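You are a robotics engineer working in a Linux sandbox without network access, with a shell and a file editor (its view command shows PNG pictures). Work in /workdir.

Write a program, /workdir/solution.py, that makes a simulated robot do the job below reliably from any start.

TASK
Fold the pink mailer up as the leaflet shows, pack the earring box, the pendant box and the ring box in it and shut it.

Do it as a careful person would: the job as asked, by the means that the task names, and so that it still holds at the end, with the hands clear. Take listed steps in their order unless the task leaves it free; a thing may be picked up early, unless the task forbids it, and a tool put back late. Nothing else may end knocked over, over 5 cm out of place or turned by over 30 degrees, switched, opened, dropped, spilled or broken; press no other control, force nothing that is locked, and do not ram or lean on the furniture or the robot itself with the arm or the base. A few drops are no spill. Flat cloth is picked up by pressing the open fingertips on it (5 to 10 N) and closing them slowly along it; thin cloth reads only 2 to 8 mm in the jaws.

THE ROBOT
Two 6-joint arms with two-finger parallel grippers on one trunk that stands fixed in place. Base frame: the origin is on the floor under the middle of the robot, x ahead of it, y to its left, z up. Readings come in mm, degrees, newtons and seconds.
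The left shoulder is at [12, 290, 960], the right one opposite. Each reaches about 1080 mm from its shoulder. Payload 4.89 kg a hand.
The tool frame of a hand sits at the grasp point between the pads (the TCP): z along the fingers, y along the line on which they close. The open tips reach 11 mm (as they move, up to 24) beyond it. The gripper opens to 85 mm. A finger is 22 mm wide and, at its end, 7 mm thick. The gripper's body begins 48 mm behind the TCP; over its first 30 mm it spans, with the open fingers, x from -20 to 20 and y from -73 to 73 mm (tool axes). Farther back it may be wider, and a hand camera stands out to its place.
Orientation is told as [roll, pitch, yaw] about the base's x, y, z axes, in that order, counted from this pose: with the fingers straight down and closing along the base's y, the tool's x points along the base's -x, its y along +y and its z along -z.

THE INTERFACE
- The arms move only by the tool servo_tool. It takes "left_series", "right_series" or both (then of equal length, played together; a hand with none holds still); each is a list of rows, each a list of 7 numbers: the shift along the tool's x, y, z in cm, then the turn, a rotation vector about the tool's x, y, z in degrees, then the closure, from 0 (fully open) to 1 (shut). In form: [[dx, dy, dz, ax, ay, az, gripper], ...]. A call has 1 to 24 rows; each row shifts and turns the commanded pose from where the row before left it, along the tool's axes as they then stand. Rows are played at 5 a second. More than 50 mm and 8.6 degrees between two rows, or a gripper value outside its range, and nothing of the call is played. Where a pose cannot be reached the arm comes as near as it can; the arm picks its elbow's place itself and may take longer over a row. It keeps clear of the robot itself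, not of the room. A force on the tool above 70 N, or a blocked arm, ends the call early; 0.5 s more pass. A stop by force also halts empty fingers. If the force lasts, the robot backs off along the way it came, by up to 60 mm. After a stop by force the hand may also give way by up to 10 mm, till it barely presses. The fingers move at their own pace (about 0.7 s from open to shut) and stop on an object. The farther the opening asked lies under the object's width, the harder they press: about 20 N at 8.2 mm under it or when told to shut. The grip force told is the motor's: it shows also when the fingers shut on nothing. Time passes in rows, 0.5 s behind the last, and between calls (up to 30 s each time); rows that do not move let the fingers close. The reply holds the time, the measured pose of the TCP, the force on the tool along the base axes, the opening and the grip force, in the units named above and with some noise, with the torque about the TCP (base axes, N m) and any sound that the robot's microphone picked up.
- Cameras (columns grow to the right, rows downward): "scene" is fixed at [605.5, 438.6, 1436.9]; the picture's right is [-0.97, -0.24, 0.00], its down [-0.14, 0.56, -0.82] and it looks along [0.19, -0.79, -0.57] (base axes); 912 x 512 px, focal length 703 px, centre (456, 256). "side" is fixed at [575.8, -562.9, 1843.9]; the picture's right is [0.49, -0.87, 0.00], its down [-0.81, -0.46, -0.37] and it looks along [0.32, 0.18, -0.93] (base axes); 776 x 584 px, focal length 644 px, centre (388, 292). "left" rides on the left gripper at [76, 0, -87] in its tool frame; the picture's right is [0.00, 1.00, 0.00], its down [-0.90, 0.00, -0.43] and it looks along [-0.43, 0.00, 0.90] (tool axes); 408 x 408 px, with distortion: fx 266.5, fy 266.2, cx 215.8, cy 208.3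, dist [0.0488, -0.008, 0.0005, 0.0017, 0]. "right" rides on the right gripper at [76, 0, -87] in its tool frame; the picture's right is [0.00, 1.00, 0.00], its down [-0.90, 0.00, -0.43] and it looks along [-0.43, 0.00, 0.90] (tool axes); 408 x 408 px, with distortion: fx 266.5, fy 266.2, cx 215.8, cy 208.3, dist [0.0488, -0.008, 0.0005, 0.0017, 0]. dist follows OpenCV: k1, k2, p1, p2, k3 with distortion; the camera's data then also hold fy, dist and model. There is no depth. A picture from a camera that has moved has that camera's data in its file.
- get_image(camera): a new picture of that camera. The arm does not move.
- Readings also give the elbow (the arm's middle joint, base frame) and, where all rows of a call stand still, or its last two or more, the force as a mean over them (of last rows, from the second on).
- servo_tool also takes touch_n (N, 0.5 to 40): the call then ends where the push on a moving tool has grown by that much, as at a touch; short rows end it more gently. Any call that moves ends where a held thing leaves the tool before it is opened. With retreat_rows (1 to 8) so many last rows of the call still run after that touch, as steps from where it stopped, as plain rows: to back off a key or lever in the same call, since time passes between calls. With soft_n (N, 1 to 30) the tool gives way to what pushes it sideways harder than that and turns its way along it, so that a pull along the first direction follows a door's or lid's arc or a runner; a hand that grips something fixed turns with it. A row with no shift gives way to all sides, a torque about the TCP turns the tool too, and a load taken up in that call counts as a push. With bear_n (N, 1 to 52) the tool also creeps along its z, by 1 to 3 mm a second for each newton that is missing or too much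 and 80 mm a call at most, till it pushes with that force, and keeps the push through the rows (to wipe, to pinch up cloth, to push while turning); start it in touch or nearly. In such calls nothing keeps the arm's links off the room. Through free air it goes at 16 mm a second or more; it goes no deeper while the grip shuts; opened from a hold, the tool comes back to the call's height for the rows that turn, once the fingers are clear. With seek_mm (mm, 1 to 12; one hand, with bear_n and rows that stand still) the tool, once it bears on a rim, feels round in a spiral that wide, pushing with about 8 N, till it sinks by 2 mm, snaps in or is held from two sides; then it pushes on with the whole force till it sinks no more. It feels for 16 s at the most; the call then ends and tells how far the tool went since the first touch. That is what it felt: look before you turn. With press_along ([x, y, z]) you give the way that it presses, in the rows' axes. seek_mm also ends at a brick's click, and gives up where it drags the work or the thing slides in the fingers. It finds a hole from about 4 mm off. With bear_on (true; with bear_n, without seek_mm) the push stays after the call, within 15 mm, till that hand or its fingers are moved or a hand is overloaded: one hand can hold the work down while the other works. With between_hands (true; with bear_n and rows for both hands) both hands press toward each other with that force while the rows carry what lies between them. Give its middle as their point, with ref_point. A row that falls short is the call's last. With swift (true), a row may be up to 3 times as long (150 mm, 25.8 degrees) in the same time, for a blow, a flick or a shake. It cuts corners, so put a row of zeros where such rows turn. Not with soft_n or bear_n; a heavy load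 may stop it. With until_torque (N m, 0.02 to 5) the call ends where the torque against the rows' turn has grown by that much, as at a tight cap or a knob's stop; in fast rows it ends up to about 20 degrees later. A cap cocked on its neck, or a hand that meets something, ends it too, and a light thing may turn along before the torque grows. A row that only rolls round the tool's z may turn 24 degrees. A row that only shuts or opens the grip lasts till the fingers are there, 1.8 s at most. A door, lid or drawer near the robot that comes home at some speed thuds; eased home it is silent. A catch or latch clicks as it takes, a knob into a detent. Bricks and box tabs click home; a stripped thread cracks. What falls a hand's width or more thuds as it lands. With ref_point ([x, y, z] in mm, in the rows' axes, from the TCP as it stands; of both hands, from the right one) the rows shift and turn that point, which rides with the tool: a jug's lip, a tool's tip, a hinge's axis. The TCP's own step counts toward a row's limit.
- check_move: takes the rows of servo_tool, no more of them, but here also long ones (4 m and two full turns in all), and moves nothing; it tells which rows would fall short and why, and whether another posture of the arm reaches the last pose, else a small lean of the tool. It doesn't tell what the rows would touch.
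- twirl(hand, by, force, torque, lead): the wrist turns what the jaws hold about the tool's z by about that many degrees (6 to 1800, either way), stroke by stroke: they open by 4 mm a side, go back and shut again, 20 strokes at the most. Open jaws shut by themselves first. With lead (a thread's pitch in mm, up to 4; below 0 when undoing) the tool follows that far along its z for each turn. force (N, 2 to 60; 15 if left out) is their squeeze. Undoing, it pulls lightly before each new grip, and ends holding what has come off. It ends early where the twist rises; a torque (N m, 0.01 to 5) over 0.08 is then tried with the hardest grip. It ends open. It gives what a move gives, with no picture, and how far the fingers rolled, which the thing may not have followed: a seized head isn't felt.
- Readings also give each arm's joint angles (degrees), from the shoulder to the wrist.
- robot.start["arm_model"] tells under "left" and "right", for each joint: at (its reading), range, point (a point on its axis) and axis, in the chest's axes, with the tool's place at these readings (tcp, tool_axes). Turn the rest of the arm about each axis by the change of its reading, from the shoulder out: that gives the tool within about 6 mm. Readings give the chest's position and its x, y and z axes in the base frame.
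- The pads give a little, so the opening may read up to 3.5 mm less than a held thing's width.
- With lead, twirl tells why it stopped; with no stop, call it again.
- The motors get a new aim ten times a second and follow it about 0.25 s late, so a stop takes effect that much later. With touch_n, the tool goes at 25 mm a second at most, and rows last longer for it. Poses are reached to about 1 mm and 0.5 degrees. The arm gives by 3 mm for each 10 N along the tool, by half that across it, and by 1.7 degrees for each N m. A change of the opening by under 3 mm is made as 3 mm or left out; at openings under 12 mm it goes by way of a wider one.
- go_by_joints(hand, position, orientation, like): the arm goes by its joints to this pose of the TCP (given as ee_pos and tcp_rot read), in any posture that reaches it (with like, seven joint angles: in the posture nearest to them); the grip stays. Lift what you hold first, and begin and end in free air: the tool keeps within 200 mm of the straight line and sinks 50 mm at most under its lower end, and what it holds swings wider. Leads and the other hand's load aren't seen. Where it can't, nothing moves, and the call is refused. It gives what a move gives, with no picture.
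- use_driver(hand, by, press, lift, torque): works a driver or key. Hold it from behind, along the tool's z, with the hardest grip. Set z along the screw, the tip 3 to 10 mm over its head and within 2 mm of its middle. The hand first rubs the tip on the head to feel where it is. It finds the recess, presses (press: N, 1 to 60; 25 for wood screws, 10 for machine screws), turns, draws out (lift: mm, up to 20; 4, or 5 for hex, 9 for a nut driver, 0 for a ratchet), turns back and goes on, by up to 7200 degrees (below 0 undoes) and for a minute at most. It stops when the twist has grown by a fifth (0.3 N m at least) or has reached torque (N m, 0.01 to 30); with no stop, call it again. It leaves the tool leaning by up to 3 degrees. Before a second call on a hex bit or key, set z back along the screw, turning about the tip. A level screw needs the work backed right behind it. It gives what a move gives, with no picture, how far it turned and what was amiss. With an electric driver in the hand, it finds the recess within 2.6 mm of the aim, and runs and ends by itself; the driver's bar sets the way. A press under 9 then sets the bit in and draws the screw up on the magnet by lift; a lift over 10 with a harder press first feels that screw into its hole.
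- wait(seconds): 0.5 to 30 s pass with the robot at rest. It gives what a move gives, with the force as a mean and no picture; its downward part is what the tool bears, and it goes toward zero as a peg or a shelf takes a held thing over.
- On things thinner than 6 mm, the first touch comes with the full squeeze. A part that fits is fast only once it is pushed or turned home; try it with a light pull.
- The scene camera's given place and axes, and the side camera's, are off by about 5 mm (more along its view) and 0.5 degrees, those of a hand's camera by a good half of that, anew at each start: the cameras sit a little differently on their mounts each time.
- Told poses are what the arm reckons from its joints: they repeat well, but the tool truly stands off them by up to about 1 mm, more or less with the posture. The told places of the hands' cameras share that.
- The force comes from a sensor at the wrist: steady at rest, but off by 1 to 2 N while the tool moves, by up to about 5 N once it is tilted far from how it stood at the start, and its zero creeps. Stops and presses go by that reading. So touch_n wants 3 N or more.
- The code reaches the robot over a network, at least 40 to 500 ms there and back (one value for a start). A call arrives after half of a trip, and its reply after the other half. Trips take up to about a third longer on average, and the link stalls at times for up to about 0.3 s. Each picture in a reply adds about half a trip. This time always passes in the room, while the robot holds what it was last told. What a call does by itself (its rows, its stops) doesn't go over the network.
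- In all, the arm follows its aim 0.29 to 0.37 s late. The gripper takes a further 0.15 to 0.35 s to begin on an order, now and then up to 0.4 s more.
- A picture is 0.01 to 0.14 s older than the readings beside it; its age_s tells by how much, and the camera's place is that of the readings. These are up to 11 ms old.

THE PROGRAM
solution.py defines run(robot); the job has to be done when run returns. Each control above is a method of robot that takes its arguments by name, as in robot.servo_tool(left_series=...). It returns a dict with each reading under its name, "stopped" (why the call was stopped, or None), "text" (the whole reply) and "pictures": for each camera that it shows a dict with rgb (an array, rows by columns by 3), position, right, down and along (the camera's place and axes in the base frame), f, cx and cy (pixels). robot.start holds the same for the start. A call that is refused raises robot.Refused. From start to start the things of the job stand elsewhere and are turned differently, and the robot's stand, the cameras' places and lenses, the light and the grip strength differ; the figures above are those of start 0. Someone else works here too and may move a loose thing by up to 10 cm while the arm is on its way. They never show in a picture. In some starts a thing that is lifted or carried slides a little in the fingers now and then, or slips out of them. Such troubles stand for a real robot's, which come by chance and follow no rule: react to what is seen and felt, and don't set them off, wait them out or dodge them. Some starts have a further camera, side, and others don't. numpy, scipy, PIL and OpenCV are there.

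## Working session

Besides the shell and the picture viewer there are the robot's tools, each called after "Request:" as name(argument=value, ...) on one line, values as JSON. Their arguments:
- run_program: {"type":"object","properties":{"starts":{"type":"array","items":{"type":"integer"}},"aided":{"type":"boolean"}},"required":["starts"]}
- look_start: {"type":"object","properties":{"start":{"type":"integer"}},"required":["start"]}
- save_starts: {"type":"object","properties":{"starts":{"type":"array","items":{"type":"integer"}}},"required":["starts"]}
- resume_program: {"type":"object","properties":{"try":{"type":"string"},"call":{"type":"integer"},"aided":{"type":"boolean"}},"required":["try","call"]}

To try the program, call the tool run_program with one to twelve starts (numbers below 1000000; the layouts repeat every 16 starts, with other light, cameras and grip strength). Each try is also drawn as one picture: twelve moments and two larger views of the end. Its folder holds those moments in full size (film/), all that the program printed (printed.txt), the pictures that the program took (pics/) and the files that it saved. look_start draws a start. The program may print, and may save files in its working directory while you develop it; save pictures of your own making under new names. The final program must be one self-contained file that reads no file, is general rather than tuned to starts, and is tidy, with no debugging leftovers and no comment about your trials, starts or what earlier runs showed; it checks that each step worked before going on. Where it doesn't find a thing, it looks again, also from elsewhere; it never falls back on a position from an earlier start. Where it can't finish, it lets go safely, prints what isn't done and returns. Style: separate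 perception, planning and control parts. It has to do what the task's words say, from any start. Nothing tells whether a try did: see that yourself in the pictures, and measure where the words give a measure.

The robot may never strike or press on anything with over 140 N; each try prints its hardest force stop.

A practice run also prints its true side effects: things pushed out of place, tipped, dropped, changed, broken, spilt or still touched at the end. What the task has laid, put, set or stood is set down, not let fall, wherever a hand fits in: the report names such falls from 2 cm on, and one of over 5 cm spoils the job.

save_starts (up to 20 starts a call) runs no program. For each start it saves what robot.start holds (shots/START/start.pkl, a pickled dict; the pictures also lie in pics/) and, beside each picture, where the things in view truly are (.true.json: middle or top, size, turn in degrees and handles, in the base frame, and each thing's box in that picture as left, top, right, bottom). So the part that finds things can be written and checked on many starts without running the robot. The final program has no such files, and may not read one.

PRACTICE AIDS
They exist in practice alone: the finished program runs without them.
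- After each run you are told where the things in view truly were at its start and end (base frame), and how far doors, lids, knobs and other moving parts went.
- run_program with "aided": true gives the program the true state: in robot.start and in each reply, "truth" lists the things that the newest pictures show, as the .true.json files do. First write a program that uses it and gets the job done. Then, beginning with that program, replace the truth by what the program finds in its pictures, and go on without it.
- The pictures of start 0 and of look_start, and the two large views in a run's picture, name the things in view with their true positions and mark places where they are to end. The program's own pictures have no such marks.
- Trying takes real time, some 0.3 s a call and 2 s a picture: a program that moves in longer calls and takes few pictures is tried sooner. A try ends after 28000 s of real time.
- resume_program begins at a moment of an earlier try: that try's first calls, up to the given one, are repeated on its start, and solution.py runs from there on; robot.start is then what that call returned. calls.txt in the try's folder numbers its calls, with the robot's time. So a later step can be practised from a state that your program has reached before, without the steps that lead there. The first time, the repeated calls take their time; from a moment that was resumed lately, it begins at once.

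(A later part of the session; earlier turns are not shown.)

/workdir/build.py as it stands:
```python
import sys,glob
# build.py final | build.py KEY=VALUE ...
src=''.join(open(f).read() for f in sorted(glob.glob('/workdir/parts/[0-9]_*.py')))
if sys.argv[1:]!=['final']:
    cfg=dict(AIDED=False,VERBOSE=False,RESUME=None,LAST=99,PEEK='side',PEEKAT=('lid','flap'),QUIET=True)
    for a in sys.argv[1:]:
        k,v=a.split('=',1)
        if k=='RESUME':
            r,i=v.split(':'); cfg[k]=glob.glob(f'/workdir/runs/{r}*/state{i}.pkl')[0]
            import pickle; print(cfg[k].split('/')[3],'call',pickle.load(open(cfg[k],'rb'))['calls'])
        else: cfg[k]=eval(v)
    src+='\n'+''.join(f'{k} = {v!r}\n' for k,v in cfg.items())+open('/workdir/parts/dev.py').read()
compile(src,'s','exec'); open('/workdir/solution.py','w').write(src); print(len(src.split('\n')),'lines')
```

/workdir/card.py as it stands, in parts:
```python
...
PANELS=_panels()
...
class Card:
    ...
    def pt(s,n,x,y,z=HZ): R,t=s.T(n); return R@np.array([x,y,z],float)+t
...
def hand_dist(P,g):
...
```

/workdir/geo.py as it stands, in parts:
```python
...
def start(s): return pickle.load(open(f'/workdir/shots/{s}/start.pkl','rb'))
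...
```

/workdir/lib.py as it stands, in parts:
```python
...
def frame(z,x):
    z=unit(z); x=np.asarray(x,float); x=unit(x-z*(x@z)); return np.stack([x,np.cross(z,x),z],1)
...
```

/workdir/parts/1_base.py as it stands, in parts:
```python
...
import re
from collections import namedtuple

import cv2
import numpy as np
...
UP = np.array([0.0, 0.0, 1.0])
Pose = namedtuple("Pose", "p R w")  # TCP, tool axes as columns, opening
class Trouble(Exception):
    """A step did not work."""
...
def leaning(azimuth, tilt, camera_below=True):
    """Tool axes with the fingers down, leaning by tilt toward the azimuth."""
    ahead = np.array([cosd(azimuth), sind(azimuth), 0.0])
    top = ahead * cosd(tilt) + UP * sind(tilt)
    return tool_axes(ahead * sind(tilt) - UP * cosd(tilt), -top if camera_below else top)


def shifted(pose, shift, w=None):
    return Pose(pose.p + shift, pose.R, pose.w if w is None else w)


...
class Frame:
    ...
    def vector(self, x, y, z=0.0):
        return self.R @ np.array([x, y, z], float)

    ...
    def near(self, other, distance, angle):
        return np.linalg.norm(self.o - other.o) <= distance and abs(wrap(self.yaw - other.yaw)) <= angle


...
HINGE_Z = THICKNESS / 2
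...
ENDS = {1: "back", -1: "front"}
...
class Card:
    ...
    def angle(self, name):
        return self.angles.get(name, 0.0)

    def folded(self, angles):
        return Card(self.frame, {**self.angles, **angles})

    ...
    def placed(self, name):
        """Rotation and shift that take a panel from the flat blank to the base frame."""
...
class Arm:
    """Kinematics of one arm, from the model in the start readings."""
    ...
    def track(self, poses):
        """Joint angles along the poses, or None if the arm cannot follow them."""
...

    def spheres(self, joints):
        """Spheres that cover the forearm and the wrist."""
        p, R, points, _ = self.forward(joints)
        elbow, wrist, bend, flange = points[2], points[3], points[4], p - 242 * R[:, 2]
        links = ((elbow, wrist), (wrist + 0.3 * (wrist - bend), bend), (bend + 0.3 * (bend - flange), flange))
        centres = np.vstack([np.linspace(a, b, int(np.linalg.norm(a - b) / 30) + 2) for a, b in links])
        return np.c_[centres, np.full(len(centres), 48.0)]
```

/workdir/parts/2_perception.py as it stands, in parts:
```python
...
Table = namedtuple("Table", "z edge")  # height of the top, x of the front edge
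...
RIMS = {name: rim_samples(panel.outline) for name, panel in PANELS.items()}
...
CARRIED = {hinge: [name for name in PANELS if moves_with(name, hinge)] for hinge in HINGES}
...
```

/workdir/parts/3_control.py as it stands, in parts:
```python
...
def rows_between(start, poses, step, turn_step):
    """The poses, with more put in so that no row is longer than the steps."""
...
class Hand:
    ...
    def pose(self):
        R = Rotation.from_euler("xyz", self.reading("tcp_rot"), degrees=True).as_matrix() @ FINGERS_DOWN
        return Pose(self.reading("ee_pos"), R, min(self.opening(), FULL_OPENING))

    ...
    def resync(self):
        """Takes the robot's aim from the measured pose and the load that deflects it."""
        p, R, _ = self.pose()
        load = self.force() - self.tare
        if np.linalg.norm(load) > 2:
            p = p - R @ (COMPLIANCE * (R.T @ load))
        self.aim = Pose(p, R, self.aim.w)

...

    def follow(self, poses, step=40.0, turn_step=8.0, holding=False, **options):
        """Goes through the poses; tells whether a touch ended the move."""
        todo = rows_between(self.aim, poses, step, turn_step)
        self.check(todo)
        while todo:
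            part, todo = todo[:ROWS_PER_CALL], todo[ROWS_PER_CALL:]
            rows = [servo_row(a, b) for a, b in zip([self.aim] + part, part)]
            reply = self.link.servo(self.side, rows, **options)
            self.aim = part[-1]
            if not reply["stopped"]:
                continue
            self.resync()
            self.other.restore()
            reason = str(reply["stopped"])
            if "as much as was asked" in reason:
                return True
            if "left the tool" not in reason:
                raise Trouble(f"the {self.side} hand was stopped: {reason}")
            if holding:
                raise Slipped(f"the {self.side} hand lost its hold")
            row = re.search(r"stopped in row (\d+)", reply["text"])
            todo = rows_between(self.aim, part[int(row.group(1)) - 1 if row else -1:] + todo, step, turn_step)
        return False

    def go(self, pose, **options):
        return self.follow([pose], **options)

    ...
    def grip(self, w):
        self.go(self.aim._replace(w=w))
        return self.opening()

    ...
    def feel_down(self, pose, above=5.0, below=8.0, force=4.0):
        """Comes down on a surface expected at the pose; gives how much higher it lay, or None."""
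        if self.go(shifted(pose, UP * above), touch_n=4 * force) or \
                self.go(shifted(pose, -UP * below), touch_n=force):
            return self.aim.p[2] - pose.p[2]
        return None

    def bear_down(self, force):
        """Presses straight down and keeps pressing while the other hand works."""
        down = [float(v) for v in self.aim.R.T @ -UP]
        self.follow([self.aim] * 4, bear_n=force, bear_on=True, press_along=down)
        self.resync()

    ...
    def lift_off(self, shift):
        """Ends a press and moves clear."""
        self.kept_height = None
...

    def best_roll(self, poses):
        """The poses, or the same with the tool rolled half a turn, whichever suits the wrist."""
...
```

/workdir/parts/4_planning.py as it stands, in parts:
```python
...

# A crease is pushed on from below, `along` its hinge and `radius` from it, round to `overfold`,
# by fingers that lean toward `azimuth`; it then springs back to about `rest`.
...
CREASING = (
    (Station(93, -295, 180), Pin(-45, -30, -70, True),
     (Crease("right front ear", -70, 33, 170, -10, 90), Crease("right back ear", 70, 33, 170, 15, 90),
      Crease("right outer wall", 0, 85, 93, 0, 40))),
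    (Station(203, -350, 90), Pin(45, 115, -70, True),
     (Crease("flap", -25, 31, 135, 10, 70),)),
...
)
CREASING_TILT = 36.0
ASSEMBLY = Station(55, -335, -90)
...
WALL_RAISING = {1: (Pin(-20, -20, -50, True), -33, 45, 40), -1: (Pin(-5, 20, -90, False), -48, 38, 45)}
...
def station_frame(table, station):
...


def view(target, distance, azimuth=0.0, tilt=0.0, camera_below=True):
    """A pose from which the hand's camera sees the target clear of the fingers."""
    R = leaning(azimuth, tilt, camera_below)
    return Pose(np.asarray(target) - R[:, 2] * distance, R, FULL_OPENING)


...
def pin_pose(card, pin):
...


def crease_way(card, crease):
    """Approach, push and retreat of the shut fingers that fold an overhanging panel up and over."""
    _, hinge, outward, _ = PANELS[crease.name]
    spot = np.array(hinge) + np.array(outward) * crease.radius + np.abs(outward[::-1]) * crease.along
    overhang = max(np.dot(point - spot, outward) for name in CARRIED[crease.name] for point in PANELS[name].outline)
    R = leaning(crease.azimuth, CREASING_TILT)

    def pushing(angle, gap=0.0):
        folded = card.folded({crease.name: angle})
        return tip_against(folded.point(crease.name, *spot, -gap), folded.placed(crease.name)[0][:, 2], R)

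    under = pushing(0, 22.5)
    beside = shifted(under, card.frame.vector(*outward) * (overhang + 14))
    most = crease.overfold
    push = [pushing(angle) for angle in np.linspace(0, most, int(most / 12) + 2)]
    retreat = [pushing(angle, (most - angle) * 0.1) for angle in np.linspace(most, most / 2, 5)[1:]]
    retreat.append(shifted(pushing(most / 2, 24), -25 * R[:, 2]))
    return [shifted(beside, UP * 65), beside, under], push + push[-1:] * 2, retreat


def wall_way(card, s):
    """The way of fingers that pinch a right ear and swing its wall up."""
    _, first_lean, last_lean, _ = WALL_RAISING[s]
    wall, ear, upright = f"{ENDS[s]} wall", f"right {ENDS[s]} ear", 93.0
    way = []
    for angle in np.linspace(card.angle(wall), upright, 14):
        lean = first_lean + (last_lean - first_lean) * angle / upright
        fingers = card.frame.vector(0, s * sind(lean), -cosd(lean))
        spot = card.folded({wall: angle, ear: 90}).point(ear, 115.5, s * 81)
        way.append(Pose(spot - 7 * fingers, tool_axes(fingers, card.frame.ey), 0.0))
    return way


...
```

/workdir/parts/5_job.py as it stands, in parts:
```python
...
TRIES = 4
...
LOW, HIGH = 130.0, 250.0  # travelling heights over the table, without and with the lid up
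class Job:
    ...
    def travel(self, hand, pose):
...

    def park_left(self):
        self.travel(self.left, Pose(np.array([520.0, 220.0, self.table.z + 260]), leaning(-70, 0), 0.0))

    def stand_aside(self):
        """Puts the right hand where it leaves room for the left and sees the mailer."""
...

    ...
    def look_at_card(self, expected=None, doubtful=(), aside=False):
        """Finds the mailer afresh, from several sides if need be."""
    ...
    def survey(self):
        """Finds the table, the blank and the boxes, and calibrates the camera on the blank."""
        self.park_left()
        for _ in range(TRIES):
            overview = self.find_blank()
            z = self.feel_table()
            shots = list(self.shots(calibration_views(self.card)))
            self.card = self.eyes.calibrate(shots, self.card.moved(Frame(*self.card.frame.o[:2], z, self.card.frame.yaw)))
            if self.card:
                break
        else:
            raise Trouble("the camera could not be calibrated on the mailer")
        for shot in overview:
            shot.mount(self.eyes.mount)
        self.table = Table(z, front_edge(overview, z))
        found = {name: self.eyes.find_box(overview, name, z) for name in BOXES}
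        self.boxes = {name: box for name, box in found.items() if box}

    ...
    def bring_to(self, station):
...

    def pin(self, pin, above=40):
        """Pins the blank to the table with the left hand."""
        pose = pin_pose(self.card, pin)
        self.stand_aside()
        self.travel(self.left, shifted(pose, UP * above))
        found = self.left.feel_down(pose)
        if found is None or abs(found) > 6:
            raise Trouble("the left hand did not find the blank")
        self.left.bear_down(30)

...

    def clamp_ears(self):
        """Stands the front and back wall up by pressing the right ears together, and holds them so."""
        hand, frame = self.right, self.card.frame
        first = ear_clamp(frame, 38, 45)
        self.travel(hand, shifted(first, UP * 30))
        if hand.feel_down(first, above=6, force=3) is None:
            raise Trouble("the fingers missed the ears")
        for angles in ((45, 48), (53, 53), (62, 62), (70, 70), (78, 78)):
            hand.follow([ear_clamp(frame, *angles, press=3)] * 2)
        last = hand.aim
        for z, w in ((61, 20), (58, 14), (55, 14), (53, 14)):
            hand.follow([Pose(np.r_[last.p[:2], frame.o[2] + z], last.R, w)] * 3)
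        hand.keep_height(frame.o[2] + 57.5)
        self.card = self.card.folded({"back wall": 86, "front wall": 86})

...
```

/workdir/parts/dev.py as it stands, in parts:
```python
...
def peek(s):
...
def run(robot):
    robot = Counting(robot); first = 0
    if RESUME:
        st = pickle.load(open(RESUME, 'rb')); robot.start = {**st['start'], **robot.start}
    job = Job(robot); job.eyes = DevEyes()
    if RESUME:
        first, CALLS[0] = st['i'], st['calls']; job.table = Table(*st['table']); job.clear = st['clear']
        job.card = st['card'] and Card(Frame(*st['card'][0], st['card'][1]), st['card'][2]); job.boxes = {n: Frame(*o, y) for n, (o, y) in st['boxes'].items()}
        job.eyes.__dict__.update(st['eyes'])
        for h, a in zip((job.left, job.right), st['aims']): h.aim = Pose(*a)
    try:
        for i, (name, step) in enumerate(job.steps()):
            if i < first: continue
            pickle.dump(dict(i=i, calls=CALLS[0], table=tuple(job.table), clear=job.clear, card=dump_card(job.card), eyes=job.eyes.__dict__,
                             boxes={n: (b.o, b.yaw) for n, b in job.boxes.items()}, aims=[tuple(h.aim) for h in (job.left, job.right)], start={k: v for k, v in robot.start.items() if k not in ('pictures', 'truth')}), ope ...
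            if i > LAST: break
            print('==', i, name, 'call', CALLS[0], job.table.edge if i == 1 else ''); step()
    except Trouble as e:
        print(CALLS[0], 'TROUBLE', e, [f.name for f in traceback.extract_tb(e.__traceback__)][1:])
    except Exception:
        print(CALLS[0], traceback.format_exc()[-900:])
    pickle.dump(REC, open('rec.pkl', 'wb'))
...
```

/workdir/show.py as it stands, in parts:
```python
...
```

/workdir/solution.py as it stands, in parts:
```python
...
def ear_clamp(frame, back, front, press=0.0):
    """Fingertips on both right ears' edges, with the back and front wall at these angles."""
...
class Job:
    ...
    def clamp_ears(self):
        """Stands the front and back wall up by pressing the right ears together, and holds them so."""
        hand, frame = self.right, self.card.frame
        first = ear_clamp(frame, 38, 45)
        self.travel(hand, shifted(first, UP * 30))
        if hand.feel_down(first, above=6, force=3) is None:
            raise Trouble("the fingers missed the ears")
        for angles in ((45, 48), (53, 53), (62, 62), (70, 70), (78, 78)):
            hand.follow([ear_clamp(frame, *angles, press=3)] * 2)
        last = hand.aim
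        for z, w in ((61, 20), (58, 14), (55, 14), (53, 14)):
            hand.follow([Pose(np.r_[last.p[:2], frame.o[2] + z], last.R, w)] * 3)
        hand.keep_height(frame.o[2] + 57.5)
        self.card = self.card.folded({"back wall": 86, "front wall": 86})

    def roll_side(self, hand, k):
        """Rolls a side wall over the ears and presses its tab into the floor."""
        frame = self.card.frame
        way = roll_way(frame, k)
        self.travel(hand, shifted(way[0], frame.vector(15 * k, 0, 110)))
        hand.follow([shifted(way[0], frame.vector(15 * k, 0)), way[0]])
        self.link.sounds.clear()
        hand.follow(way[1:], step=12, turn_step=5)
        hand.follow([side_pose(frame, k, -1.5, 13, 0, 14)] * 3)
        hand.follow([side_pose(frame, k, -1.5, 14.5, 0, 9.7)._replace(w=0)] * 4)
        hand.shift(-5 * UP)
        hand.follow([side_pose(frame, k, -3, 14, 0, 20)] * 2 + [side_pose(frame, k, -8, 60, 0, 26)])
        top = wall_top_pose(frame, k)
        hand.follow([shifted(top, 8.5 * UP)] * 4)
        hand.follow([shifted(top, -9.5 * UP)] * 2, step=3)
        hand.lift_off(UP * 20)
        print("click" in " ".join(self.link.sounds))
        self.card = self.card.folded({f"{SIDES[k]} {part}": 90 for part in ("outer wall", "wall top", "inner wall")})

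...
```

```bash
cd /workdir && sed -n 26,56p card.py && cat > t.py <<'EOF'
from pt import *
import card as cm
st=pickle.load(open('shots/0/start.pkl','rb')); arm=Arm(st,'right'); L=Arm(st,'left')
def grid(name):
    o=np.array(PANELS[name].outline,np.float32); lo,hi=o.min(0),o.max(0)
    return np.array([(x,y,HINGE_Z) for x in np.arange(lo[0],hi[0]+.1,3) for y in np.arange(lo[1],hi[1]+.1,3) if cv2.pointPolygonTest(o,(float(x),float(y)),False)>=0]+[(*p,HINGE_Z) for p in RIMS[name][0]])
G={n:grid(n) for n in PANELS}
def gaps(card,pose,skip=()):
    out={}
    for n in PANELS:
        if n in skip: continue
        R,t=card.placed(n); out[n]=cm.hand_dist((G[n]@R.T+t-pose.p)@pose.R,1-pose.w/85).min()-HINGE_Z
    return out
if __name__=='__main__':
  import pt
  for i,j,azs in((0,2,(0,-22)),(2,1,(10,25,35,42)),(2,2,(25,47)),(0,1,(15,)),(0,0,(-10,)),(2,0,(42,)),(1,0,(10,))):
    stn,pin,crs=CREASING[i]; card=Card(station_frame(Table(740,590),stn),{c.name:c.rest for c in crs[:j]})
    for az in azs:
      for tilt in(36,28):
        pt.CREASING_TILT=tilt; cr=crs[j]._replace(azimuth=az); a,p,r=crease_way(card,cr); C=arm.track(a+p[::3]+r)
        W=rows_between(a[0],a[1:],8,8); g1=min(min((v,k) for k,v in gaps(card,w).items()) for w in W)
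        g2=min(min((v,k) for k,v in gaps(card,w,CARRIED[cr.name]+[PANELS[cr.name].parent]).items()) for w in p+r)
        print(cr.name,az,tilt,'%.0f'%(C[:,2]+.3*np.maximum(C[:,3]-220,0)).max(),'%.1f %s'%g1,'| %.1f %s'%g2)
EOF
cp t.py gaps.py; python3 t.py
```

```text
SAMPLES={k:_samples(v[3]) for k,v in PANELS.items()}
class Card:
    def __init__(s,M,**A): s.M=M; s.A=A
    def T(s,n):
        par,h,o,_=PANELS[n]
        if par is None: return s.M.R,s.M.o
        R,t=s.T(par); Q=rmat((o[1],-o[0],0),np.radians(s.A.get(n,0))); h=np.array([*h,HZ])
        return R@Q,R@(h-Q@h)+t
    def pt(s,n,x,y,z=HZ): R,t=s.T(n); return R@np.array([x,y,z],float)+t
    def pts(s,n): R,t=s.T(n); return SAMPLES[n]@R.T+t
    def poly(s,n): return np.array([s.pt(n,*p) for p in PANELS[n][3]])
    def but(s,**A): return Card(s.M,**{**s.A,**A})
    def gaps(s,p,R,g,skip=()):
        return {n:round(float(hand_dist((s.pts(n)-p)@R,g).min())-1.45,1) for n in PANELS if n not in skip}
def _seg(P,a,b):
    a=np.array(a,float); d=np.array(b,float)-a; t=np.clip((P-a)@d/(d@d),0,1); return np.linalg.norm(P-a-t[:,None]*d,axis=1)
def _both(*d):
    d=np.stack(d); return np.where(d.max(0)>0,np.linalg.norm(np.maximum(d,0),axis=0),d.max(0))
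def hand_dist(P,g):
    x=abs(P[:,0]); y=abs(P[:,1]); z=P[:,2]; w=42.7*(1-g); t=tipz(g); Q=np.c_[y,z]; u=t-z
    ky=62+0*g; kz=-87+24*g
    D=[_both(x-11,abs(y-w-3.75)-3.75,abs(u-19)-19),
       _both(x-13.5,w+6-y,(y-w-14-(u-7)*17/44)*.93,7-u,u-57),
       _both(x-19.5,_seg(Q,(w+7.5,t-44.5),(13.2,-78))-6),
       _both(x-13.5,_seg(Q,(w+25.5,t-51),(ky-5*g,kz))-6),
       _both(x-13.5,_seg(Q,(30.6,-84),(ky-5*g,kz))-7),
       _both(x-20,y-40,z+66),
       _both(np.hypot(x,y)-42,z+80,-300-z),
       np.linalg.norm(P-[82,0,-100],axis=1)-24,_seg(P,(-45,0,-100),(-45,0,-122))-20]
    return np.min(D,0)
def draw(path,scenes,res=1.,size=(420,300)):
right outer wall 0 36 159 -4.0 right inner wall | 55.1 right back ear
right outer wall 0 28 153 -6.9 right inner wall | 57.0 right back ear
right outer wall -22 36 150 -8.3 right inner wall | 54.8 right front ear
right outer wall -22 28 148 -9.7 right inner wall | 56.1 right front ear
left back ear 10 36 161 0.4 left back ear | 7.0 left outer wall
left back ear 10 28 155 -2.6 left back ear | 7.4 left outer wall
left back ear 25 36 158 -4.8 left inner wall | 2.6 left outer wall
left back ear 25 28 153 -3.9 left outer wall | 3.2 left outer wall
left back ear 35 36 155 -9.3 left inner wall | -1.1 left inner wall
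left back ear 35 28 152 -7.3 left outer wall | -0.2 left outer wall
left back ear 42 36 153 -11.3 left inner wall | -3.6 left outer wall
left back ear 42 28 150 -10.1 left wall top | -2.8 left outer wall
left outer wall 25 36 159 -4.0 left inner wall | 53.1 left back ear
left outer wall 25 28 155 -6.9 left inner wall | 54.9 left back ear
left outer wall 47 36 150 -8.4 left inner wall | 53.3 left front ear
left outer wall 47 28 149 -9.9 left inner wall | 54.5 left front ear
right back ear 15 36 151 0.4 right back ear | 7.0 right outer wall
right back ear 15 28 147 -2.6 right back ear | 7.4 right outer wall
right front ear -10 36 139 -0.8 right outer wall | 5.6 right outer wall
right front ear -10 28 137 -2.8 right front ear | 6.1 right outer wall
left front ear 42 36 137 0.2 left front ear | 7.4 left outer wall
left front ear 42 28 135 -2.5 left front ear | 7.9 left outer wall
flap 10 36 151 -1.7 flap | 38.9 left wing
flap 10 28 147 -5.4 flap | 41.0 left wing
```

```bash
cd /workdir && python3 - <<'EOF'
p='parts/4_planning.py'; s=open(p).read()
a=s.index('# A crease is pushed'); b=s.index('CREASING_TILT =')
s=s[:a]+'''# A crease is pushed on from below, `along` its hinge and `radius` from it, round to `overfold`, by fingers
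# that stand `skew` to it.  It then springs back to about `rest`, and has to stay over `least`.
Crease = namedtuple("Crease", "name along radius overfold skew rest least")
# Where the mailer lies for a step: `inset` from the table's front edge, the base's y, and its yaw.
Station = namedtuple("Station", "inset y yaw")
# Where on the mailer the left hand pins it down, and how that hand stands.
Pin = namedtuple("Pin", "x y azimuth camera_below")

# for each edge of the blank: the stations that let it overhang, the pin and the creases
CREASING = (
    ((Station(93, -295, 180),), Pin(-45, -30, -70, True),
     (Crease("right front ear", -70, 33, 170, -10, 88, 65), Crease("right back ear", 70, 33, 170, 15, 88, 65),
      Crease("right outer wall", 0, 85, 93, -22, 44, 28))),
    ((Station(203, -350, 90),), Pin(45, 115, -70, True),
     (Crease("flap", -25, 31, 135, 10, 70, 50),)),
    ((Station(61, -385, 25), Station(78, -385, 15), Station(93, -385, 5)), Pin(30, 30, -75, True),
     (Crease("left front ear", -70, 33, 170, 17, 88, 65), Crease("left back ear", 70, 33, 170, -15, 88, 65),
      Crease("left outer wall", 0, 85, 93, 22, 44, 28))),
)
'''+s[b:]
s=s.replace('''    R = leaning(crease.azimuth, CREASING_TILT)
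''','''    away = card.frame.vector(*outward)
    R = leaning(math.degrees(math.atan2(-away[1], -away[0])) + crease.skew, CREASING_TILT)
''')
s=s.replace('''    under = pushing(0, 22.5)
    beside = shifted(under, card.frame.vector(*outward) * (overhang + 14))
''','''    under = pushing(0, 1.4 * overhang + 7)
    beside = shifted(under, away * (overhang + 14))
''').replace("shifted(beside, UP * 65), beside","shifted(beside, UP * 70), beside")
s=s.replace('''def wall_way(''','''def best_station(table, stations, pin, creases, left_arm, right_arm):
    """The station at which both arms work most at ease."""
    def strain(station):
        card = Card(station_frame(table, station))
        return max([left_arm.strain([pin_pose(card, pin)])]
                   + [right_arm.strain(crease_way(card, crease)[0]) for crease in creases])

    return min(stations, key=strain)


def wall_way(''')
open(p,'w').write(s)
p='parts/1_base.py'; s=open(p).read()
s=s.replace('''    def spheres(self, joints):''','''    def strain(self, poses):
        """By how many degrees a way folds the arm too far on itself, or stretches it too far."""
        course = self.track(poses)
        if course is None:
            return math.inf
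        elbow, wrist = course[:, 2], course[:, 3]
        return max((elbow + 0.3 * np.maximum(0, wrist - 220)).max() - 155, 20 - elbow.min())

    def spheres(self, joints):''')
open(p,'w').write(s)
p='parts/3_control.py'; s=open(p).read()
s=s.replace('''            if not reply["stopped"]:
                continue
''','''            if not reply["stopped"]:
                self.check_arrival(reply)
                continue
''')
s=s.replace('''    def follow(self''','''    def check_arrival(self, reply):
        """A row that falls short ends its call, and the aim stays where the arm got to."""
        if "short" in reply["text"]:
            print(reply["text"][:500])
            wanted = self.aim.p
            self.resync()
            if np.linalg.norm(self.aim.p - wanted) > 15:
                raise Trouble(f"the {self.side} hand fell short of {wanted.round()}")

    def follow(self''')
open(p,'w').write(s)
p='parts/5_job.py'; s=open(p).read()
a=s.index('    def pin(self'); b=s.index('    def clamp_ears')
s=s[:a]+'''    def pin(self, station, pin, above=40):
        """Brings the blank to the station and pins it to the table with the left hand."""
        for _ in range(TRIES):
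            self.bring_to(station)
            pose = pin_pose(self.card, pin)
            self.stand_aside()
            self.left.travel(shifted(pose, UP * above), self.table.z + LOW)
            found = self.left.feel_down(pose)
            if found is not None and abs(found) < 6:
                self.left.bear_down(30)
                self.look_at_card(aside=True)
                if self.card.frame.near(station_frame(self.table, station), 9, 5):
                    return
            self.unpin()
            self.look_at_card()
        raise Trouble("the mailer could not be pinned down")

    def unpin(self):
        self.stand_aside()
        self.left.lift_off(UP * 50 - 60 * self.left.aim.R[:, 2])
        self.left.travel(LEFT_REST._replace(p=LEFT_REST.p + UP * self.table.z), self.table.z + LOW)

    # ---- folding

    def crease(self, stations, pin, creases):
        """Over-folds the creases of one edge of the blank, which overhangs the table for that."""
        station = best_station(self.table, stations, pin, creases, self.left.arm, self.right.arm)
        self.look_at_card()
        for _ in range(TRIES):
            self.pin(station, pin)
            for crease in creases:
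                approach, push, retreat = crease_way(self.card, crease)
                self.right.travel(approach[0], 0)
                self.right.follow(approach[1:])
                self.right.follow(push, step=12)
                self.right.follow(retreat, step=15)
                self.card = self.card.folded({crease.name: crease.rest})
            self.unpin()
            self.look_at_card(doubtful=[crease.name for crease in creases])
            self.card = self.card.folded({crease.name: min(self.card.angle(crease.name), crease.rest + 3)
                                          for crease in creases})
            creases = [crease for crease in creases if self.card.angle(crease.name) < crease.least]
            if not creases:
                return
        raise Trouble(f"the {creases[0].name} does not stay folded")

    def raise_wall(self, s):
        """Swings the back (s = 1) or front wall up by its right ear, past upright, so that it stays half up."""
        hand, wall, (pin, _, _, rest) = self.right, f"{ENDS[s]} wall", WALL_RAISING[s]
        for _ in range(TRIES):
            self.pin(ASSEMBLY, pin, above=90)
            way = hand.best_roll(wall_way(self.card, s))
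            self.travel(hand, shifted(way[0], UP * 50, 22))
            self.clear = HIGH
            if not hand.go(way[0]._replace(w=22), touch_n=8) and hand.grip(0) > 1:
                with suppress(Slipped):
                    hand.follow(way[1:], holding=True)
            hand.grip(22)
            hand.lift_off(UP * 30 - 40 * hand.aim.R[:, 2])
            self.unpin()
            self.look_at_card(self.card.folded({wall: rest}), doubtful=[wall])
            if self.card.angle(wall) > rest - 9:
                return
        raise Trouble(f"the {wall} does not stay up")

    def raise_walls(self):
        self.raise_wall(1)
        self.raise_wall(-1)

'''+s[b:]
s=s.replace('''        self.travel(self.left, Pose(np.array([520.0, 220.0, self.table.z + 260]), leaning(-70, 0), 0.0))''','''        self.left.travel(left_rest(self.table), self.table.z + LOW)''')
s=s.replace("        self.left.travel(LEFT_REST._replace(p=LEFT_REST.p + UP * self.table.z), self.table.z + LOW)","        self.park_left()")
open(p,'w').write(s)
p='parts/4_planning.py'; s=open(p).read()
s=s.replace('''def view(''','''def left_rest(table):
    return Pose(np.array([520.0, 220.0, table.z + 260]), leaning(-70, 0), 0.0)


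def view(''')
open(p,'w').write(s)
p='parts/1_base.py'; s=open(p).read()
s=s.replace("from collections import namedtuple\n","from collections import namedtuple\nfrom contextlib import suppress\n")
open(p,'w').write(s)
EOF
cat > t.py <<'EOF'
from pt import *
st=pickle.load(open('shots/0/start.pkl','rb')); arm=Arm(st,'right'); L=Arm(st,'left')
for edge in(592,598,643,649):
  for stns,pin,crs in CREASING:
    stn=best_station(Table(740,edge),stns,pin,crs,L,arm); card=Card(station_frame(Table(740,edge),stn))
    print(edge,tuple(stn),round(L.strain([pin_pose(card,pin)])),[round(arm.strain(sum(crease_way(card,c),[]))) for c in crs])
EOF
python3 t.py; python3 build.py RESUME=045_start0:4 LAST=7
```

```text
592 (93, -295, 180) -33 [-16, -5, -6]
592 (203, -350, 90) -35 [-5]
592 (78, -385, 15) -20 [-13, 0, 0]
598 (93, -295, 180) -31 [-17, -6, -6]
598 (203, -350, 90) -34 [-6]
598 (78, -385, 15) -18 [-13, -1, -1]
643 (93, -295, 180) -19 [-23, -13, -12]
643 (203, -350, 90) -23 [-13]
643 (61, -385, 25) -12 [-26, -5, -13]
649 (93, -295, 180) -17 [-24, -14, -13]
649 (203, -350, 90) -21 [-14]
649 (61, -385, 25) -10 [-27, -6, -14]
045_start0 call 127
1697 lines
```

Request:
resume_program(try="045_start0", call=127, aided=true)

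```text
start 0: the program ran to its end; ended at 575 s after 131 calls; force stops 0; side effects: mailer left roll is still touched; mailer left inner is still touched; picture: runs/049_start0/film.png
truly, at the start (base frame, mm): pink mailer middle [824.0, -364.0, 741.0], turned -86.0 degrees; earring box middle [960.0, -184.0, 750.0], turned 140.0 degrees; pink mailer inside top [828.0, -364.0, 743.0], turned -86.0 degrees; pendant box middle [887.0, -96.0, 749.0], turned 177.0 degrees; ring box middle [795.0, -104.0, 752.0], turned 12.0 degrees; polish jar middle [755.0, 15.0, 760.0], turned -90.0 degrees; cleaner bottle middle [755.0, -42.0, 773.0], turned -90.0 degrees; pink mailer front wall middle [751.0, -370.0, 741.0], turned to 0.0 degrees (shut 90.0, open 0.0); pink mailer right front ear middle [760.0, -470.0, 741.0], turned to -0.0 degrees (shut 90.0, open 0.0); pink mailer left front ear middle [744.0, -269.0, 741.0], turned to -0.0 degrees (shut 90.0, open 0.0); wax stick middle [813.0, 15.0, 763.0], turned -90.0 degrees; ear back tin middle [817.0, -42.0, 760.0], turned -90.0 degrees; dusting brush middle [865.0, 15.0, 772.0], turned -90.0 degrees; pink mailer right outer wall middle [832.0, -472.0, 741.0], turned to -0.0 degrees (shut 90.0, open 0.0); pink mailer left outer wall middle [815.0, -257.0, 741.0], turned to -0.0 degrees (shut 90.0, open 0.0); pink mailer right wall top middle [834.0, -499.0, 741.0], turned to -0.0 degrees (shut 90.0, open 0.0)
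truly, at the end (base frame, mm): pink mailer middle [680.0, -386.0, 741.0], turned -91.0 degrees; earring box middle [702.0, -744.0, 750.0], turned 180.0 degrees; pink mailer inside top [684.0, -386.0, 743.0], turned -91.0 degrees; pendant box middle [701.0, -659.0, 749.0], turned 90.0 degrees; ring box middle [787.0, -743.0, 752.0], turned 1.0 degrees; pink mailer left inner wall middle [683.0, -256.0, 788.0], turned to 6.2 degrees (shut 90.0, open 0.0); pink mailer left wall top middle [683.0, -257.0, 762.0], turned to 63.6 degrees (shut 90.0, open 0.0); pink mailer left outer wall middle [682.0, -280.0, 750.0], turned to 20.1 degrees (shut 90.0, open 0.0); pink mailer left back ear middle [732.0, -306.0, 772.0], turned to 88.5 degrees (shut 90.0, open 0.0); pink mailer left front ear middle [635.0, -304.0, 772.0], turned to 88.4 degrees (shut 90.0, open 0.0); pink mailer left lid wing middle [800.0, -299.0, 809.0], turned to 0.1 degrees (shut 90.0, open 0.0); pink mailer back wall middle [746.0, -387.0, 758.0], turned to 44.3 degrees (shut 90.0, open 0.0); pink mailer front wall middle [616.0, -384.0, 760.0], turned to 51.0 degrees (shut 90.0, open 0.0); pink mailer lid middle [798.0, -388.0, 808.0], turned to -0.4 degrees (shut 90.0, open 0.0); pink mailer tuck flap middle [825.0, -388.0, 860.0], turned to 65.8 degrees (shut 90.0, open 0.0); pink mailer right back ear middle [729.0, -467.0, 772.0], turned to 88.2 degrees (shut 90.0, open 0.0)
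truly, parts that move: pink mailer front wall turns from 90 (shut) to 0 (open) degrees: 0 at the start, 0 to 89.3 on the way, 51 at the end; pink mailer right front ear turns from 90 (shut) to 0 (open) degrees: -0 at the start, -0 to 116.4 on the way, 87.3 at the end; pink mailer left front ear turns from 90 (shut) to 0 (open) degrees: -0 at the start, -0 to 169.7 on the way, 88.4 at the end; pink mailer right outer wall turns from 90 (shut) to 0 (open) degrees: -0 at the start, -0 to 39.9 on the way, 14.8 at the end; pink mailer left outer wall turns from 90 (shut) to 0 (open) degrees: -0 at the start, -0 to 87.5 on the way, 20.1 at the end; pink mailer right wall top turns from 90 (shut) to 0 (open) degrees: -0 at the start, -0 to 3.2 on the way, 3.2 at the end; pink mailer right inner wall turns from 90 (shut) to 0 (open) degrees: 1.3 at the start, 1.1 to 9.3 on the way, 9.3 at the end; pink mailer right back ear turns from 90 (shut) to 0 (open) degrees: 88.2 at the start, 87.5 to 113.2 on the way, 88.2 at the end
== 4 creasing the left side call 127 
129 card 0.94 [ 854. -346.] 92.0 t0 err [-2.2  0.1] -0.0 rfe=88(108)
138 card 0.92 [ 708. -385.] 25.0 t0 err [-0.8 -1.4] 0.4 rfe=87(108)
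145 card 0.92 [ 709. -385.] 25.0 t0 err [-1. -1.] 0.4 rfe=87(108)
159 OFF left [ 714.6 -311.   859.3] [ -2.2   1.5 -11.1] [-0.9  0.9 -1.4] [ 35.   66.3  43.5 138.2  68.2 -34.6] t: 355.0
162 card 0.91 [ 709. -385.] 25.0 t0 err [-0.9 -1.7] 0.3 lbe=89(90) lfe=89(91) low=42(44) rfe=87(108)
== 5 raising the back and front wall call 162 
171 card 0.92 [ 704. -334.] -90.0 t0 err [ 2.2 -0.6] 0.1 rfe=87(108)
178 card 0.91 [ 704. -334.] -90.0 t0 err [0.1 0.5] -0.2 rfe=87(108)
183 OFF right [ 711.6 -414.6  775.7] [ 0.  -2.3  5.7] [ 1.4  0.8 -1.8] [-15.6  45.4 122.1 213.2  79.6 -10.3] t: 416.0
184 OFF right [ 682.9 -416.9  840.2] [ 1.5  1.5 -5.5] [ 1.1  0.6 -1. ] [-16.6  34.8 127.5 206.2  78.4 -12. ] t: 417.2
186 OFF left [ 660.1 -288.8  858.9] [ -1.    1.5 -10.7] [ 0.2 -0.4 -0.1] [ 39.9  57.3  63.4 155.2  84.3  -8.3] t: 422.4
189 card 0.94 [ 701. -335.] -92.0 t0 err [1.8 0.5] 0.4 bw=37(37)
197 card 0.89 [ 702. -335.] -92.0 t0 err [0.1 0.3] 0.2 rfe=87(109)
202 OFF right [ 691.7 -415.4  776.3] [-0.8 -1.6  4. ] [-1.3 -0.2  0.8] [-9.9 54.1 63.  78.6 95.4 -6.6] t: 464.1
203 OFF right [ 715.5 -417.8  841.8] [-0.   1.1 -4.3] [-1.4  0.1 -0.1] [-9.7 53.6 54.7 70.7 94.9 -6.4] t: 465.3
205 OFF left [ 723.8 -295.5  859.7] [ -0.9   0.9 -12.1] [ 0.5 -0.1 -1.1] [ 32.2  68.6  36.9 126.1  60.8 127.7] t: 471.0
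209 card 0.93 [ 704. -335.] -91.0 t0 err [ 1.8 -0.1] 0.3 fw=44(44) rfe=88(109)
== 6 rolling the side walls over call 209 
  226 l [ 702.1 -176.   803.2] F [-0.7  2.9  0.5] o 40.0 stopped in row 4 (right hand): the held thing left the tool; the comma 
False
3.6
False
254 card 0.11 [ 680. -385.] -91.0 t0 
256 card 0.14 [ 680. -386.] -91.0 t0 
258 card 0.24 [ 680. -386.] -91.0 t0 
258 TROUBLE the mailer is not to be seen ['roll_sides', 'look_at_card']
```

```bash
cd /workdir && cat >> parts/dev.py <<'EOF'
def peek_after(cls, name):
    f = getattr(cls, name)
    def g(s, *a, **k):
        r = f(s, *a, **k); JOB[0].peek(); return r
    setattr(cls, name, g)
JOB = []
for c, n in PEEKS: peek_after(globals()[c], n)
EOF
sed -i "s/job = Job(robot); job.eyes = DevEyes()/job = Job(robot); job.eyes = DevEyes(); JOB.append(job)/" parts/dev.py
sed -i "s/PEEKAT=/PEEKS=(),PEEKAT=/" build.py
python3 build.py RESUME=049_start0:6 LAST=6 VERBOSE=True "PEEKS=[('Hand','keep_height'),('Hand','travel'),('Hand','feel_down')]" "PEEKAT=('back wall','front wall','right back ear','right front ear')"; python3 - <<'EOF'
s=open('/workdir/solution.py').read()
s=s.replace("        hand.follow(way[1:], step=12, turn_step=5)\n","        hand.follow(way[1:], step=12, turn_step=5); self.peek(); raise Trouble('x')\n")
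open('/workdir/solution.py','w').write(s)
EOF
```

```text
049_start0 call 209
1705 lines
```

Request:
resume_program(try="049_start0", call=209, aided=true)

```text
start 0: the program ran to its end; ended at 526 s after 29 calls; force stops 0; side effects: mailer left inner is still touched; picture: runs/050_start0/film.png
truly, at the start (base frame, mm): pink mailer middle [824.0, -364.0, 741.0], turned -86.0 degrees; earring box middle [960.0, -184.0, 750.0], turned 140.0 degrees; pink mailer inside top [828.0, -364.0, 743.0], turned -86.0 degrees; pendant box middle [887.0, -96.0, 749.0], turned 177.0 degrees; ring box middle [795.0, -104.0, 752.0], turned 12.0 degrees; polish jar middle [755.0, 15.0, 760.0], turned -90.0 degrees; cleaner bottle middle [755.0, -42.0, 773.0], turned -90.0 degrees; pink mailer front wall middle [751.0, -370.0, 741.0], turned to 0.0 degrees (shut 90.0, open 0.0); pink mailer right front ear middle [760.0, -470.0, 741.0], turned to -0.0 degrees (shut 90.0, open 0.0); pink mailer left front ear middle [744.0, -269.0, 741.0], turned to -0.0 degrees (shut 90.0, open 0.0); wax stick middle [813.0, 15.0, 763.0], turned -90.0 degrees; ear back tin middle [817.0, -42.0, 760.0], turned -90.0 degrees; dusting brush middle [865.0, 15.0, 772.0], turned -90.0 degrees; pink mailer right outer wall middle [832.0, -472.0, 741.0], turned to -0.0 degrees (shut 90.0, open 0.0); pink mailer left outer wall middle [815.0, -257.0, 741.0], turned to -0.0 degrees (shut 90.0, open 0.0); pink mailer right wall top middle [834.0, -499.0, 741.0], turned to -0.0 degrees (shut 90.0, open 0.0)
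truly, at the end (base frame, mm): pink mailer middle [732.0, -477.0, 741.0], turned -80.0 degrees; earring box middle [702.0, -744.0, 750.0], turned 180.0 degrees; pink mailer inside top [736.0, -476.0, 743.0], turned -80.0 degrees; pendant box middle [701.0, -659.0, 749.0], turned 90.0 degrees; ring box middle [787.0, -743.0, 752.0], turned 1.0 degrees; pink mailer left front ear middle [670.0, -406.0, 772.0], turned to 88.6 degrees (shut 90.0, open 0.0); pink mailer left outer wall middle [714.0, -374.0, 754.0], turned to 30.0 degrees (shut 90.0, open 0.0); pink mailer left inner wall middle [706.0, -328.0, 780.0], turned to -0.3 degrees (shut 90.0, open 0.0); pink mailer left wall top middle [710.0, -351.0, 767.0], turned to -0.4 degrees (shut 90.0, open 0.0); pink mailer left back ear middle [768.0, -389.0, 772.0], turned to 88.6 degrees (shut 90.0, open 0.0); pink mailer front wall middle [668.0, -488.0, 759.0], turned to 48.4 degrees (shut 90.0, open 0.0); pink mailer back wall middle [797.0, -465.0, 758.0], turned to 43.8 degrees (shut 90.0, open 0.0); pink mailer left lid wing middle [833.0, -369.0, 808.0], turned to 0.1 degrees (shut 90.0, open 0.0); pink mailer right front ear middle [698.0, -565.0, 772.0], turned to 87.6 degrees (shut 90.0, open 0.0); pink mailer lid middle [848.0, -456.0, 807.0], turned to -0.3 degrees (shut 90.0, open 0.0); pink mailer right back ear middle [796.0, -547.0, 772.0], turned to 88.1 degrees (shut 90.0, open 0.0)
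truly, parts that move: pink mailer front wall turns from 90 (shut) to 0 (open) degrees: 0 at the start, 0 to 88.1 on the way, 48.4 at the end; pink mailer right front ear turns from 90 (shut) to 0 (open) degrees: -0 at the start, -0 to 112.5 on the way, 87.6 at the end; pink mailer left front ear turns from 90 (shut) to 0 (open) degrees: -0 at the start, -0 to 169.7 on the way, 88.6 at the end; pink mailer right outer wall turns from 90 (shut) to 0 (open) degrees: -0 at the start, -0 to 39.9 on the way, 38.8 at the end; pink mailer left outer wall turns from 90 (shut) to 0 (open) degrees: -0 at the start, -0 to 87.5 on the way, 30 at the end; pink mailer right wall top turns from 90 (shut) to 0 (open) degrees: -0 at the start, -0 to 1.3 on the way, 1.1 at the end; pink mailer right inner wall turns from 90 (shut) to 0 (open) degrees: 1.3 at the start, 1.1 to 1.3 on the way, 1.1 at the end; pink mailer right back ear turns from 90 (shut) to 0 (open) degrees: 88.2 at the start, 86.3 to 123.4 on the way, 88.1 at the end
== 6 rolling the side walls over call 209 
  210 r [ 703.6 -416.8  832.9] F [0.8 0.5 0.4] o 84.8  
211 peek [ 704. -335.] -91.0 t0 bw=37 fw=44 rbe=88 rfe=88 F [0.8 0.5 0.4] 84.8
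  212 r [ 705.5 -416.7  809.9] F [0.5 0.  0.8] o 84.8  
  213 r [ 706.5 -416.6  805. ] F [1.1 0.4 1.2] o 85.1 stopped in row 1 (right hand): the force on the tool changed by as muc 
214 peek [ 704. -335.] -91.0 t0 bw=36 fw=43 rbe=88 rfe=87 F [1.1 0.4 1.2] 85.1
  215 r [ 704.7 -417.6  803.6] F [ 1.  -0.3  7.6] o 84.8  
  216 r [ 702.6 -417.7  806. ] F [0.4 0.1 7.8] o 73.9  
  217 r [ 703.7 -417.8  808.7] F [1.  0.3 7.9] o 57.1  
  218 r [ 703.3 -417.9  808.5] F [1.5 0.1 8.3] o 41.7  
  219 r [ 703.1 -417.9  806.8] F [ 0.2 -0.6  9.8] o 29.1  
  220 r [ 703.1 -418.   804.1] F [0.2 0.  9.4] o 19.3  
  221 r [ 703.2 -417.7  801.3] F [-0.2 -0.1  9.8] o 12.9  
  222 r [ 703.9 -417.7  800. ] F [-0.3  0.2 12.3] o 13.2  
  223 r [ 704.1 -417.9  798.8] F [ 0.4  0.7 14.5] o 13.7  
  224 r [ 704.5 -417.4  797. ] F [-0.2 -0.2 15.4] o 15.1  
225 peek [ 704. -335.] -91.0 t0 bw=88 fw=88 rbe=87 rfe=87 F [-0.2 -0.2 15.4] 15.1
  226 l [ 527.2  206.2 1001.1] F [-0.4  0.4 -0.7] o 40.0 stopped in row 3 (right hand): the held thing left the tool; the comma 
  227 r [ 704.4 -418.   798.2] F [ 1.7 -0.1 10.7] o 14.8  
  228 r [ 704.4 -418.   795.7] F [ 1.3  0.5 10.3] o 16.5  
  229 r [ 704.  -418.1  795.8] F [1.2 0.4 8.6] o 16.5  
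  230 r [ 704.4 -418.2  797.3] F [ 0.8 -0.1  9. ] o 15.7  
  231 r [ 704.5 -418.2  797.4] F [ 0.9 -0.1  8.5] o 15.7  
232 peek [ 704. -335.] -91.0 t0 bw=79 fw=80 rbe=86 rfe=86 F [ 0.9 -0.1  8.5] 15.7
  233 l [ 698.2 -134.7  891.6] F [-0.3  2.7  1.6] o 40.0  
233 OFF left [ 702.2 -134.9  894.8] [-4.   0.2 -3.2] [-0.3  1.5  1.2] [ 24.9  46.4  88.2 179.5  65.5  44.3] t: 517.2
234 peek [ 704. -335.] -91.0 t0 bw=80 fw=80 rbe=86 rfe=86 F [ 1.   0.  10.3] 15.7
  235 l [ 702.3 -149.5  784.6] F [-1.3  2.3  2.3] o 40.0  
  236 l [ 700.  -267.7  780.2] F [-0.7  1.7  0.7] o 26.9  
  237 l [ 700.4 -265.3  772.1] F [-0.2  1.3  0.1] o 26.9  
238 peek [ 732. -477.] -80.0 t0 bw=44 fw=48 rbe=88 rfe=88 F [ 1.9 -0.4  0.1] 13.7
238 TROUBLE x ['roll_sides', 'roll_side']
```

```bash
cd /workdir && python3 build.py RESUME=049_start0:6 LAST=6 VERBOSE=True "PEEK='right'" "PEEKS=[('Hand','keep_height')]" "PEEKAT=('back wall','front wall','right back ear','right front ear')"; python3 - <<'EOF'
s=open('/workdir/solution.py').read()
s=s.replace("        hand.follow([shifted(way[0], frame.vector(15 * k, 0)), way[0]])\n","        self.peek(); raise Trouble('x')\n")
s=s.replace("            hand.follow([ear_clamp(frame, *angles, press=3)] * 2)\n","            hand.follow([ear_clamp(frame, *angles, press=3)] * 2); self.peek()\n")
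s=s.replace("last.R, w)] * 3)\n","last.R, w)] * 3); self.peek()\n")
open('/workdir/solution.py','w').write(s)
EOF
```

```text
049_start0 call 209
1705 lines
```

Request:
resume_program(try="049_start0", call=209, aided=true)

```text
start 0: the program ran to its end; ended at 511 s after 25 calls; force stops 0; side effects: mailer right front ear is still touched; mailer right back ear is still touched; mailer lid is still touched; picture: runs/051_start0/film.png
truly, at the start (base frame, mm): pink mailer middle [824.0, -364.0, 741.0], turned -86.0 degrees; earring box middle [960.0, -184.0, 750.0], turned 140.0 degrees; pink mailer inside top [828.0, -364.0, 743.0], turned -86.0 degrees; pendant box middle [887.0, -96.0, 749.0], turned 177.0 degrees; ring box middle [795.0, -104.0, 752.0], turned 12.0 degrees; polish jar middle [755.0, 15.0, 760.0], turned -90.0 degrees; cleaner bottle middle [755.0, -42.0, 773.0], turned -90.0 degrees; pink mailer front wall middle [751.0, -370.0, 741.0], turned to 0.0 degrees (shut 90.0, open 0.0); pink mailer right front ear middle [760.0, -470.0, 741.0], turned to -0.0 degrees (shut 90.0, open 0.0); pink mailer left front ear middle [744.0, -269.0, 741.0], turned to -0.0 degrees (shut 90.0, open 0.0); wax stick middle [813.0, 15.0, 763.0], turned -90.0 degrees; ear back tin middle [817.0, -42.0, 760.0], turned -90.0 degrees; dusting brush middle [865.0, 15.0, 772.0], turned -90.0 degrees; pink mailer right outer wall middle [832.0, -472.0, 741.0], turned to -0.0 degrees (shut 90.0, open 0.0); pink mailer left outer wall middle [815.0, -257.0, 741.0], turned to -0.0 degrees (shut 90.0, open 0.0); pink mailer right wall top middle [834.0, -499.0, 741.0], turned to -0.0 degrees (shut 90.0, open 0.0)
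truly, at the end (base frame, mm): pink mailer middle [704.0, -335.0, 742.0], turned -91.0 degrees; earring box middle [702.0, -744.0, 750.0], turned 180.0 degrees; pink mailer inside top [708.0, -335.0, 743.0], turned -91.0 degrees; pendant box middle [701.0, -659.0, 749.0], turned 90.0 degrees; ring box middle [787.0, -743.0, 752.0], turned 1.0 degrees; pink mailer right back ear middle [732.0, -416.0, 765.0], turned to 87.4 degrees (shut 90.0, open 0.0); pink mailer right front ear middle [674.0, -415.0, 764.0], turned to 87.3 degrees (shut 90.0, open 0.0); pink mailer right outer wall middle [702.0, -437.0, 757.0], turned to 39.1 degrees (shut 90.0, open 0.0); pink mailer right wall top middle [702.0, -458.0, 774.0], turned to 1.1 degrees (shut 90.0, open 0.0); pink mailer right inner wall middle [702.0, -478.0, 791.0], turned to 1.1 degrees (shut 90.0, open 0.0); pink mailer right lid wing middle [763.0, -425.0, 837.0], turned to -0.4 degrees (shut 90.0, open 0.0); pink mailer back wall middle [754.0, -336.0, 766.0], turned to 88.5 degrees (shut 90.0, open 0.0); pink mailer front wall middle [655.0, -334.0, 765.0], turned to 89.1 degrees (shut 90.0, open 0.0); pink mailer lid middle [764.0, -336.0, 836.0], turned to -10.8 degrees (shut 90.0, open 0.0); pink mailer left inner wall middle [706.0, -191.0, 791.0], turned to 1.0 degrees (shut 90.0, open 0.0); pink mailer tuck flap middle [758.0, -336.0, 894.0], turned to 67.8 degrees (shut 90.0, open 0.0)
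truly, parts that move: pink mailer front wall turns from 90 (shut) to 0 (open) degrees: 0 at the start, 0 to 89.1 on the way, 89.1 at the end; pink mailer right front ear turns from 90 (shut) to 0 (open) degrees: -0 at the start, -0 to 87.8 on the way, 87.3 at the end; pink mailer left front ear turns from 90 (shut) to 0 (open) degrees: -0 at the start, -0 to 88.7 on the way, 88.7 at the end; pink mailer right outer wall turns from 90 (shut) to 0 (open) degrees: -0 at the start, -0 to 39.1 on the way, 39.1 at the end; pink mailer left outer wall turns from 90 (shut) to 0 (open) degrees: -0 at the start, -0 to -0 on the way, -0 at the end; pink mailer right wall top turns from 90 (shut) to 0 (open) degrees: -0 at the start, -0 to 1.1 on the way, 1.1 at the end; pink mailer tuck flap turns from 90 (shut) to 0 (open) degrees: 67.9 at the start, 67.8 to 67.9 on the way, 67.8 at the end; pink mailer lid turns from 90 (shut) to 0 (open) degrees: 0 at the start, -10.8 to 0 on the way, -10.8 at the end
== 6 rolling the side walls over call 209 
  210 r [ 703.7 -416.8  832.9] F [0.9 0.7 0.5] o 84.8  
  211 r [ 705.9 -417.   809.5] F [ 1.1 -0.2  0.3] o 84.8  
  212 r [ 705.9 -416.8  805.1] F [1.1 0.1 1.4] o 85.1 stopped in row 1 (right hand): the force on the tool changed by as muc 
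  213 r [ 705.2 -417.7  803.8] F [ 1.8 -0.5  8. ] o 84.8  
214 peek [ 704. -335.] -91.0 t0 bw=40 fw=46 rbe=87 rfe=87 F [ 1.8 -0.5  8. ] 84.8
  215 r [ 703.7 -417.6  806.2] F [ 1.1 -0.2  7.6] o 72.8  
216 peek [ 704. -335.] -91.0 t0 bw=51 fw=53 rbe=87 rfe=87 F [ 1.1 -0.2  7.6] 72.8
  217 r [ 703.7 -417.6  809.1] F [ 1.7 -0.2  9.4] o 52.1  
218 peek [ 704. -335.] -91.0 t0 bw=58 fw=59 rbe=87 rfe=87 F [ 1.7 -0.2  9.4] 52.1
  219 r [ 704.1 -417.8  808.5] F [1. 0. 9.] o 41.2  
220 peek [ 704. -335.] -91.0 t0 bw=66 fw=67 rbe=87 rfe=87 F [1. 0. 9.] 41.2
  221 r [ 703.8 -417.4  806.5] F [-0.2 -0.8  9.2] o 29.1  
222 peek [ 704. -335.] -91.0 t0 bw=74 fw=74 rbe=88 rfe=88 F [-0.2 -0.8  9.2] 29.1
  223 r [ 703.5 -417.5  803.8] F [-0.7 -0.4  9. ] o 19.6  
224 peek [ 704. -335.] -91.0 t0 bw=80 fw=79 rbe=87 rfe=87 F [-0.7 -0.4  9. ] 19.6
  225 r [ 704.  -417.7  801.6] F [-0.8 -0.9 10.3] o 13.2  
226 peek [ 704. -335.] -91.0 t0 bw=83 fw=81 rbe=87 rfe=87 F [-0.8 -0.9 10.3] 13.2
  227 r [ 703.8 -417.5  800.2] F [ 0.5 -1.4 13.4] o 13.7  
228 peek [ 704. -335.] -91.0 t0 bw=85 fw=83 rbe=87 rfe=87 F [ 0.5 -1.4 13.4] 13.7
  229 r [ 704.4 -417.6  799.1] F [ 0.7  0.  14.3] o 14.8  
230 peek [ 704. -335.] -91.0 t0 bw=86 fw=85 rbe=87 rfe=87 F [ 0.7  0.  14.3] 14.8
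  231 r [ 704.3 -417.3  797.1] F [ 0.8 -0.6 15.9] o 16.0  
232 peek [ 704. -335.] -91.0 t0 bw=89 fw=87 rbe=88 rfe=88 F [ 0.8 -0.6 15.9] 16.0
  233 l [ 701.9 -134.8  894.4] F [-0.5  2.7  1.7] o 40.0  
234 peek [ 704. -335.] -91.0 t0 bw=88 fw=89 rbe=87 rfe=87 F [ 1.  -0.4 12.9] 16.5
234 TROUBLE x ['roll_sides', 'roll_side']
```

```bash
cd /workdir && N=3 S=440 python3 show.py 051 right:0 right:2 right:4 right:6 right:9 right:10
```

```text
(no output)
```

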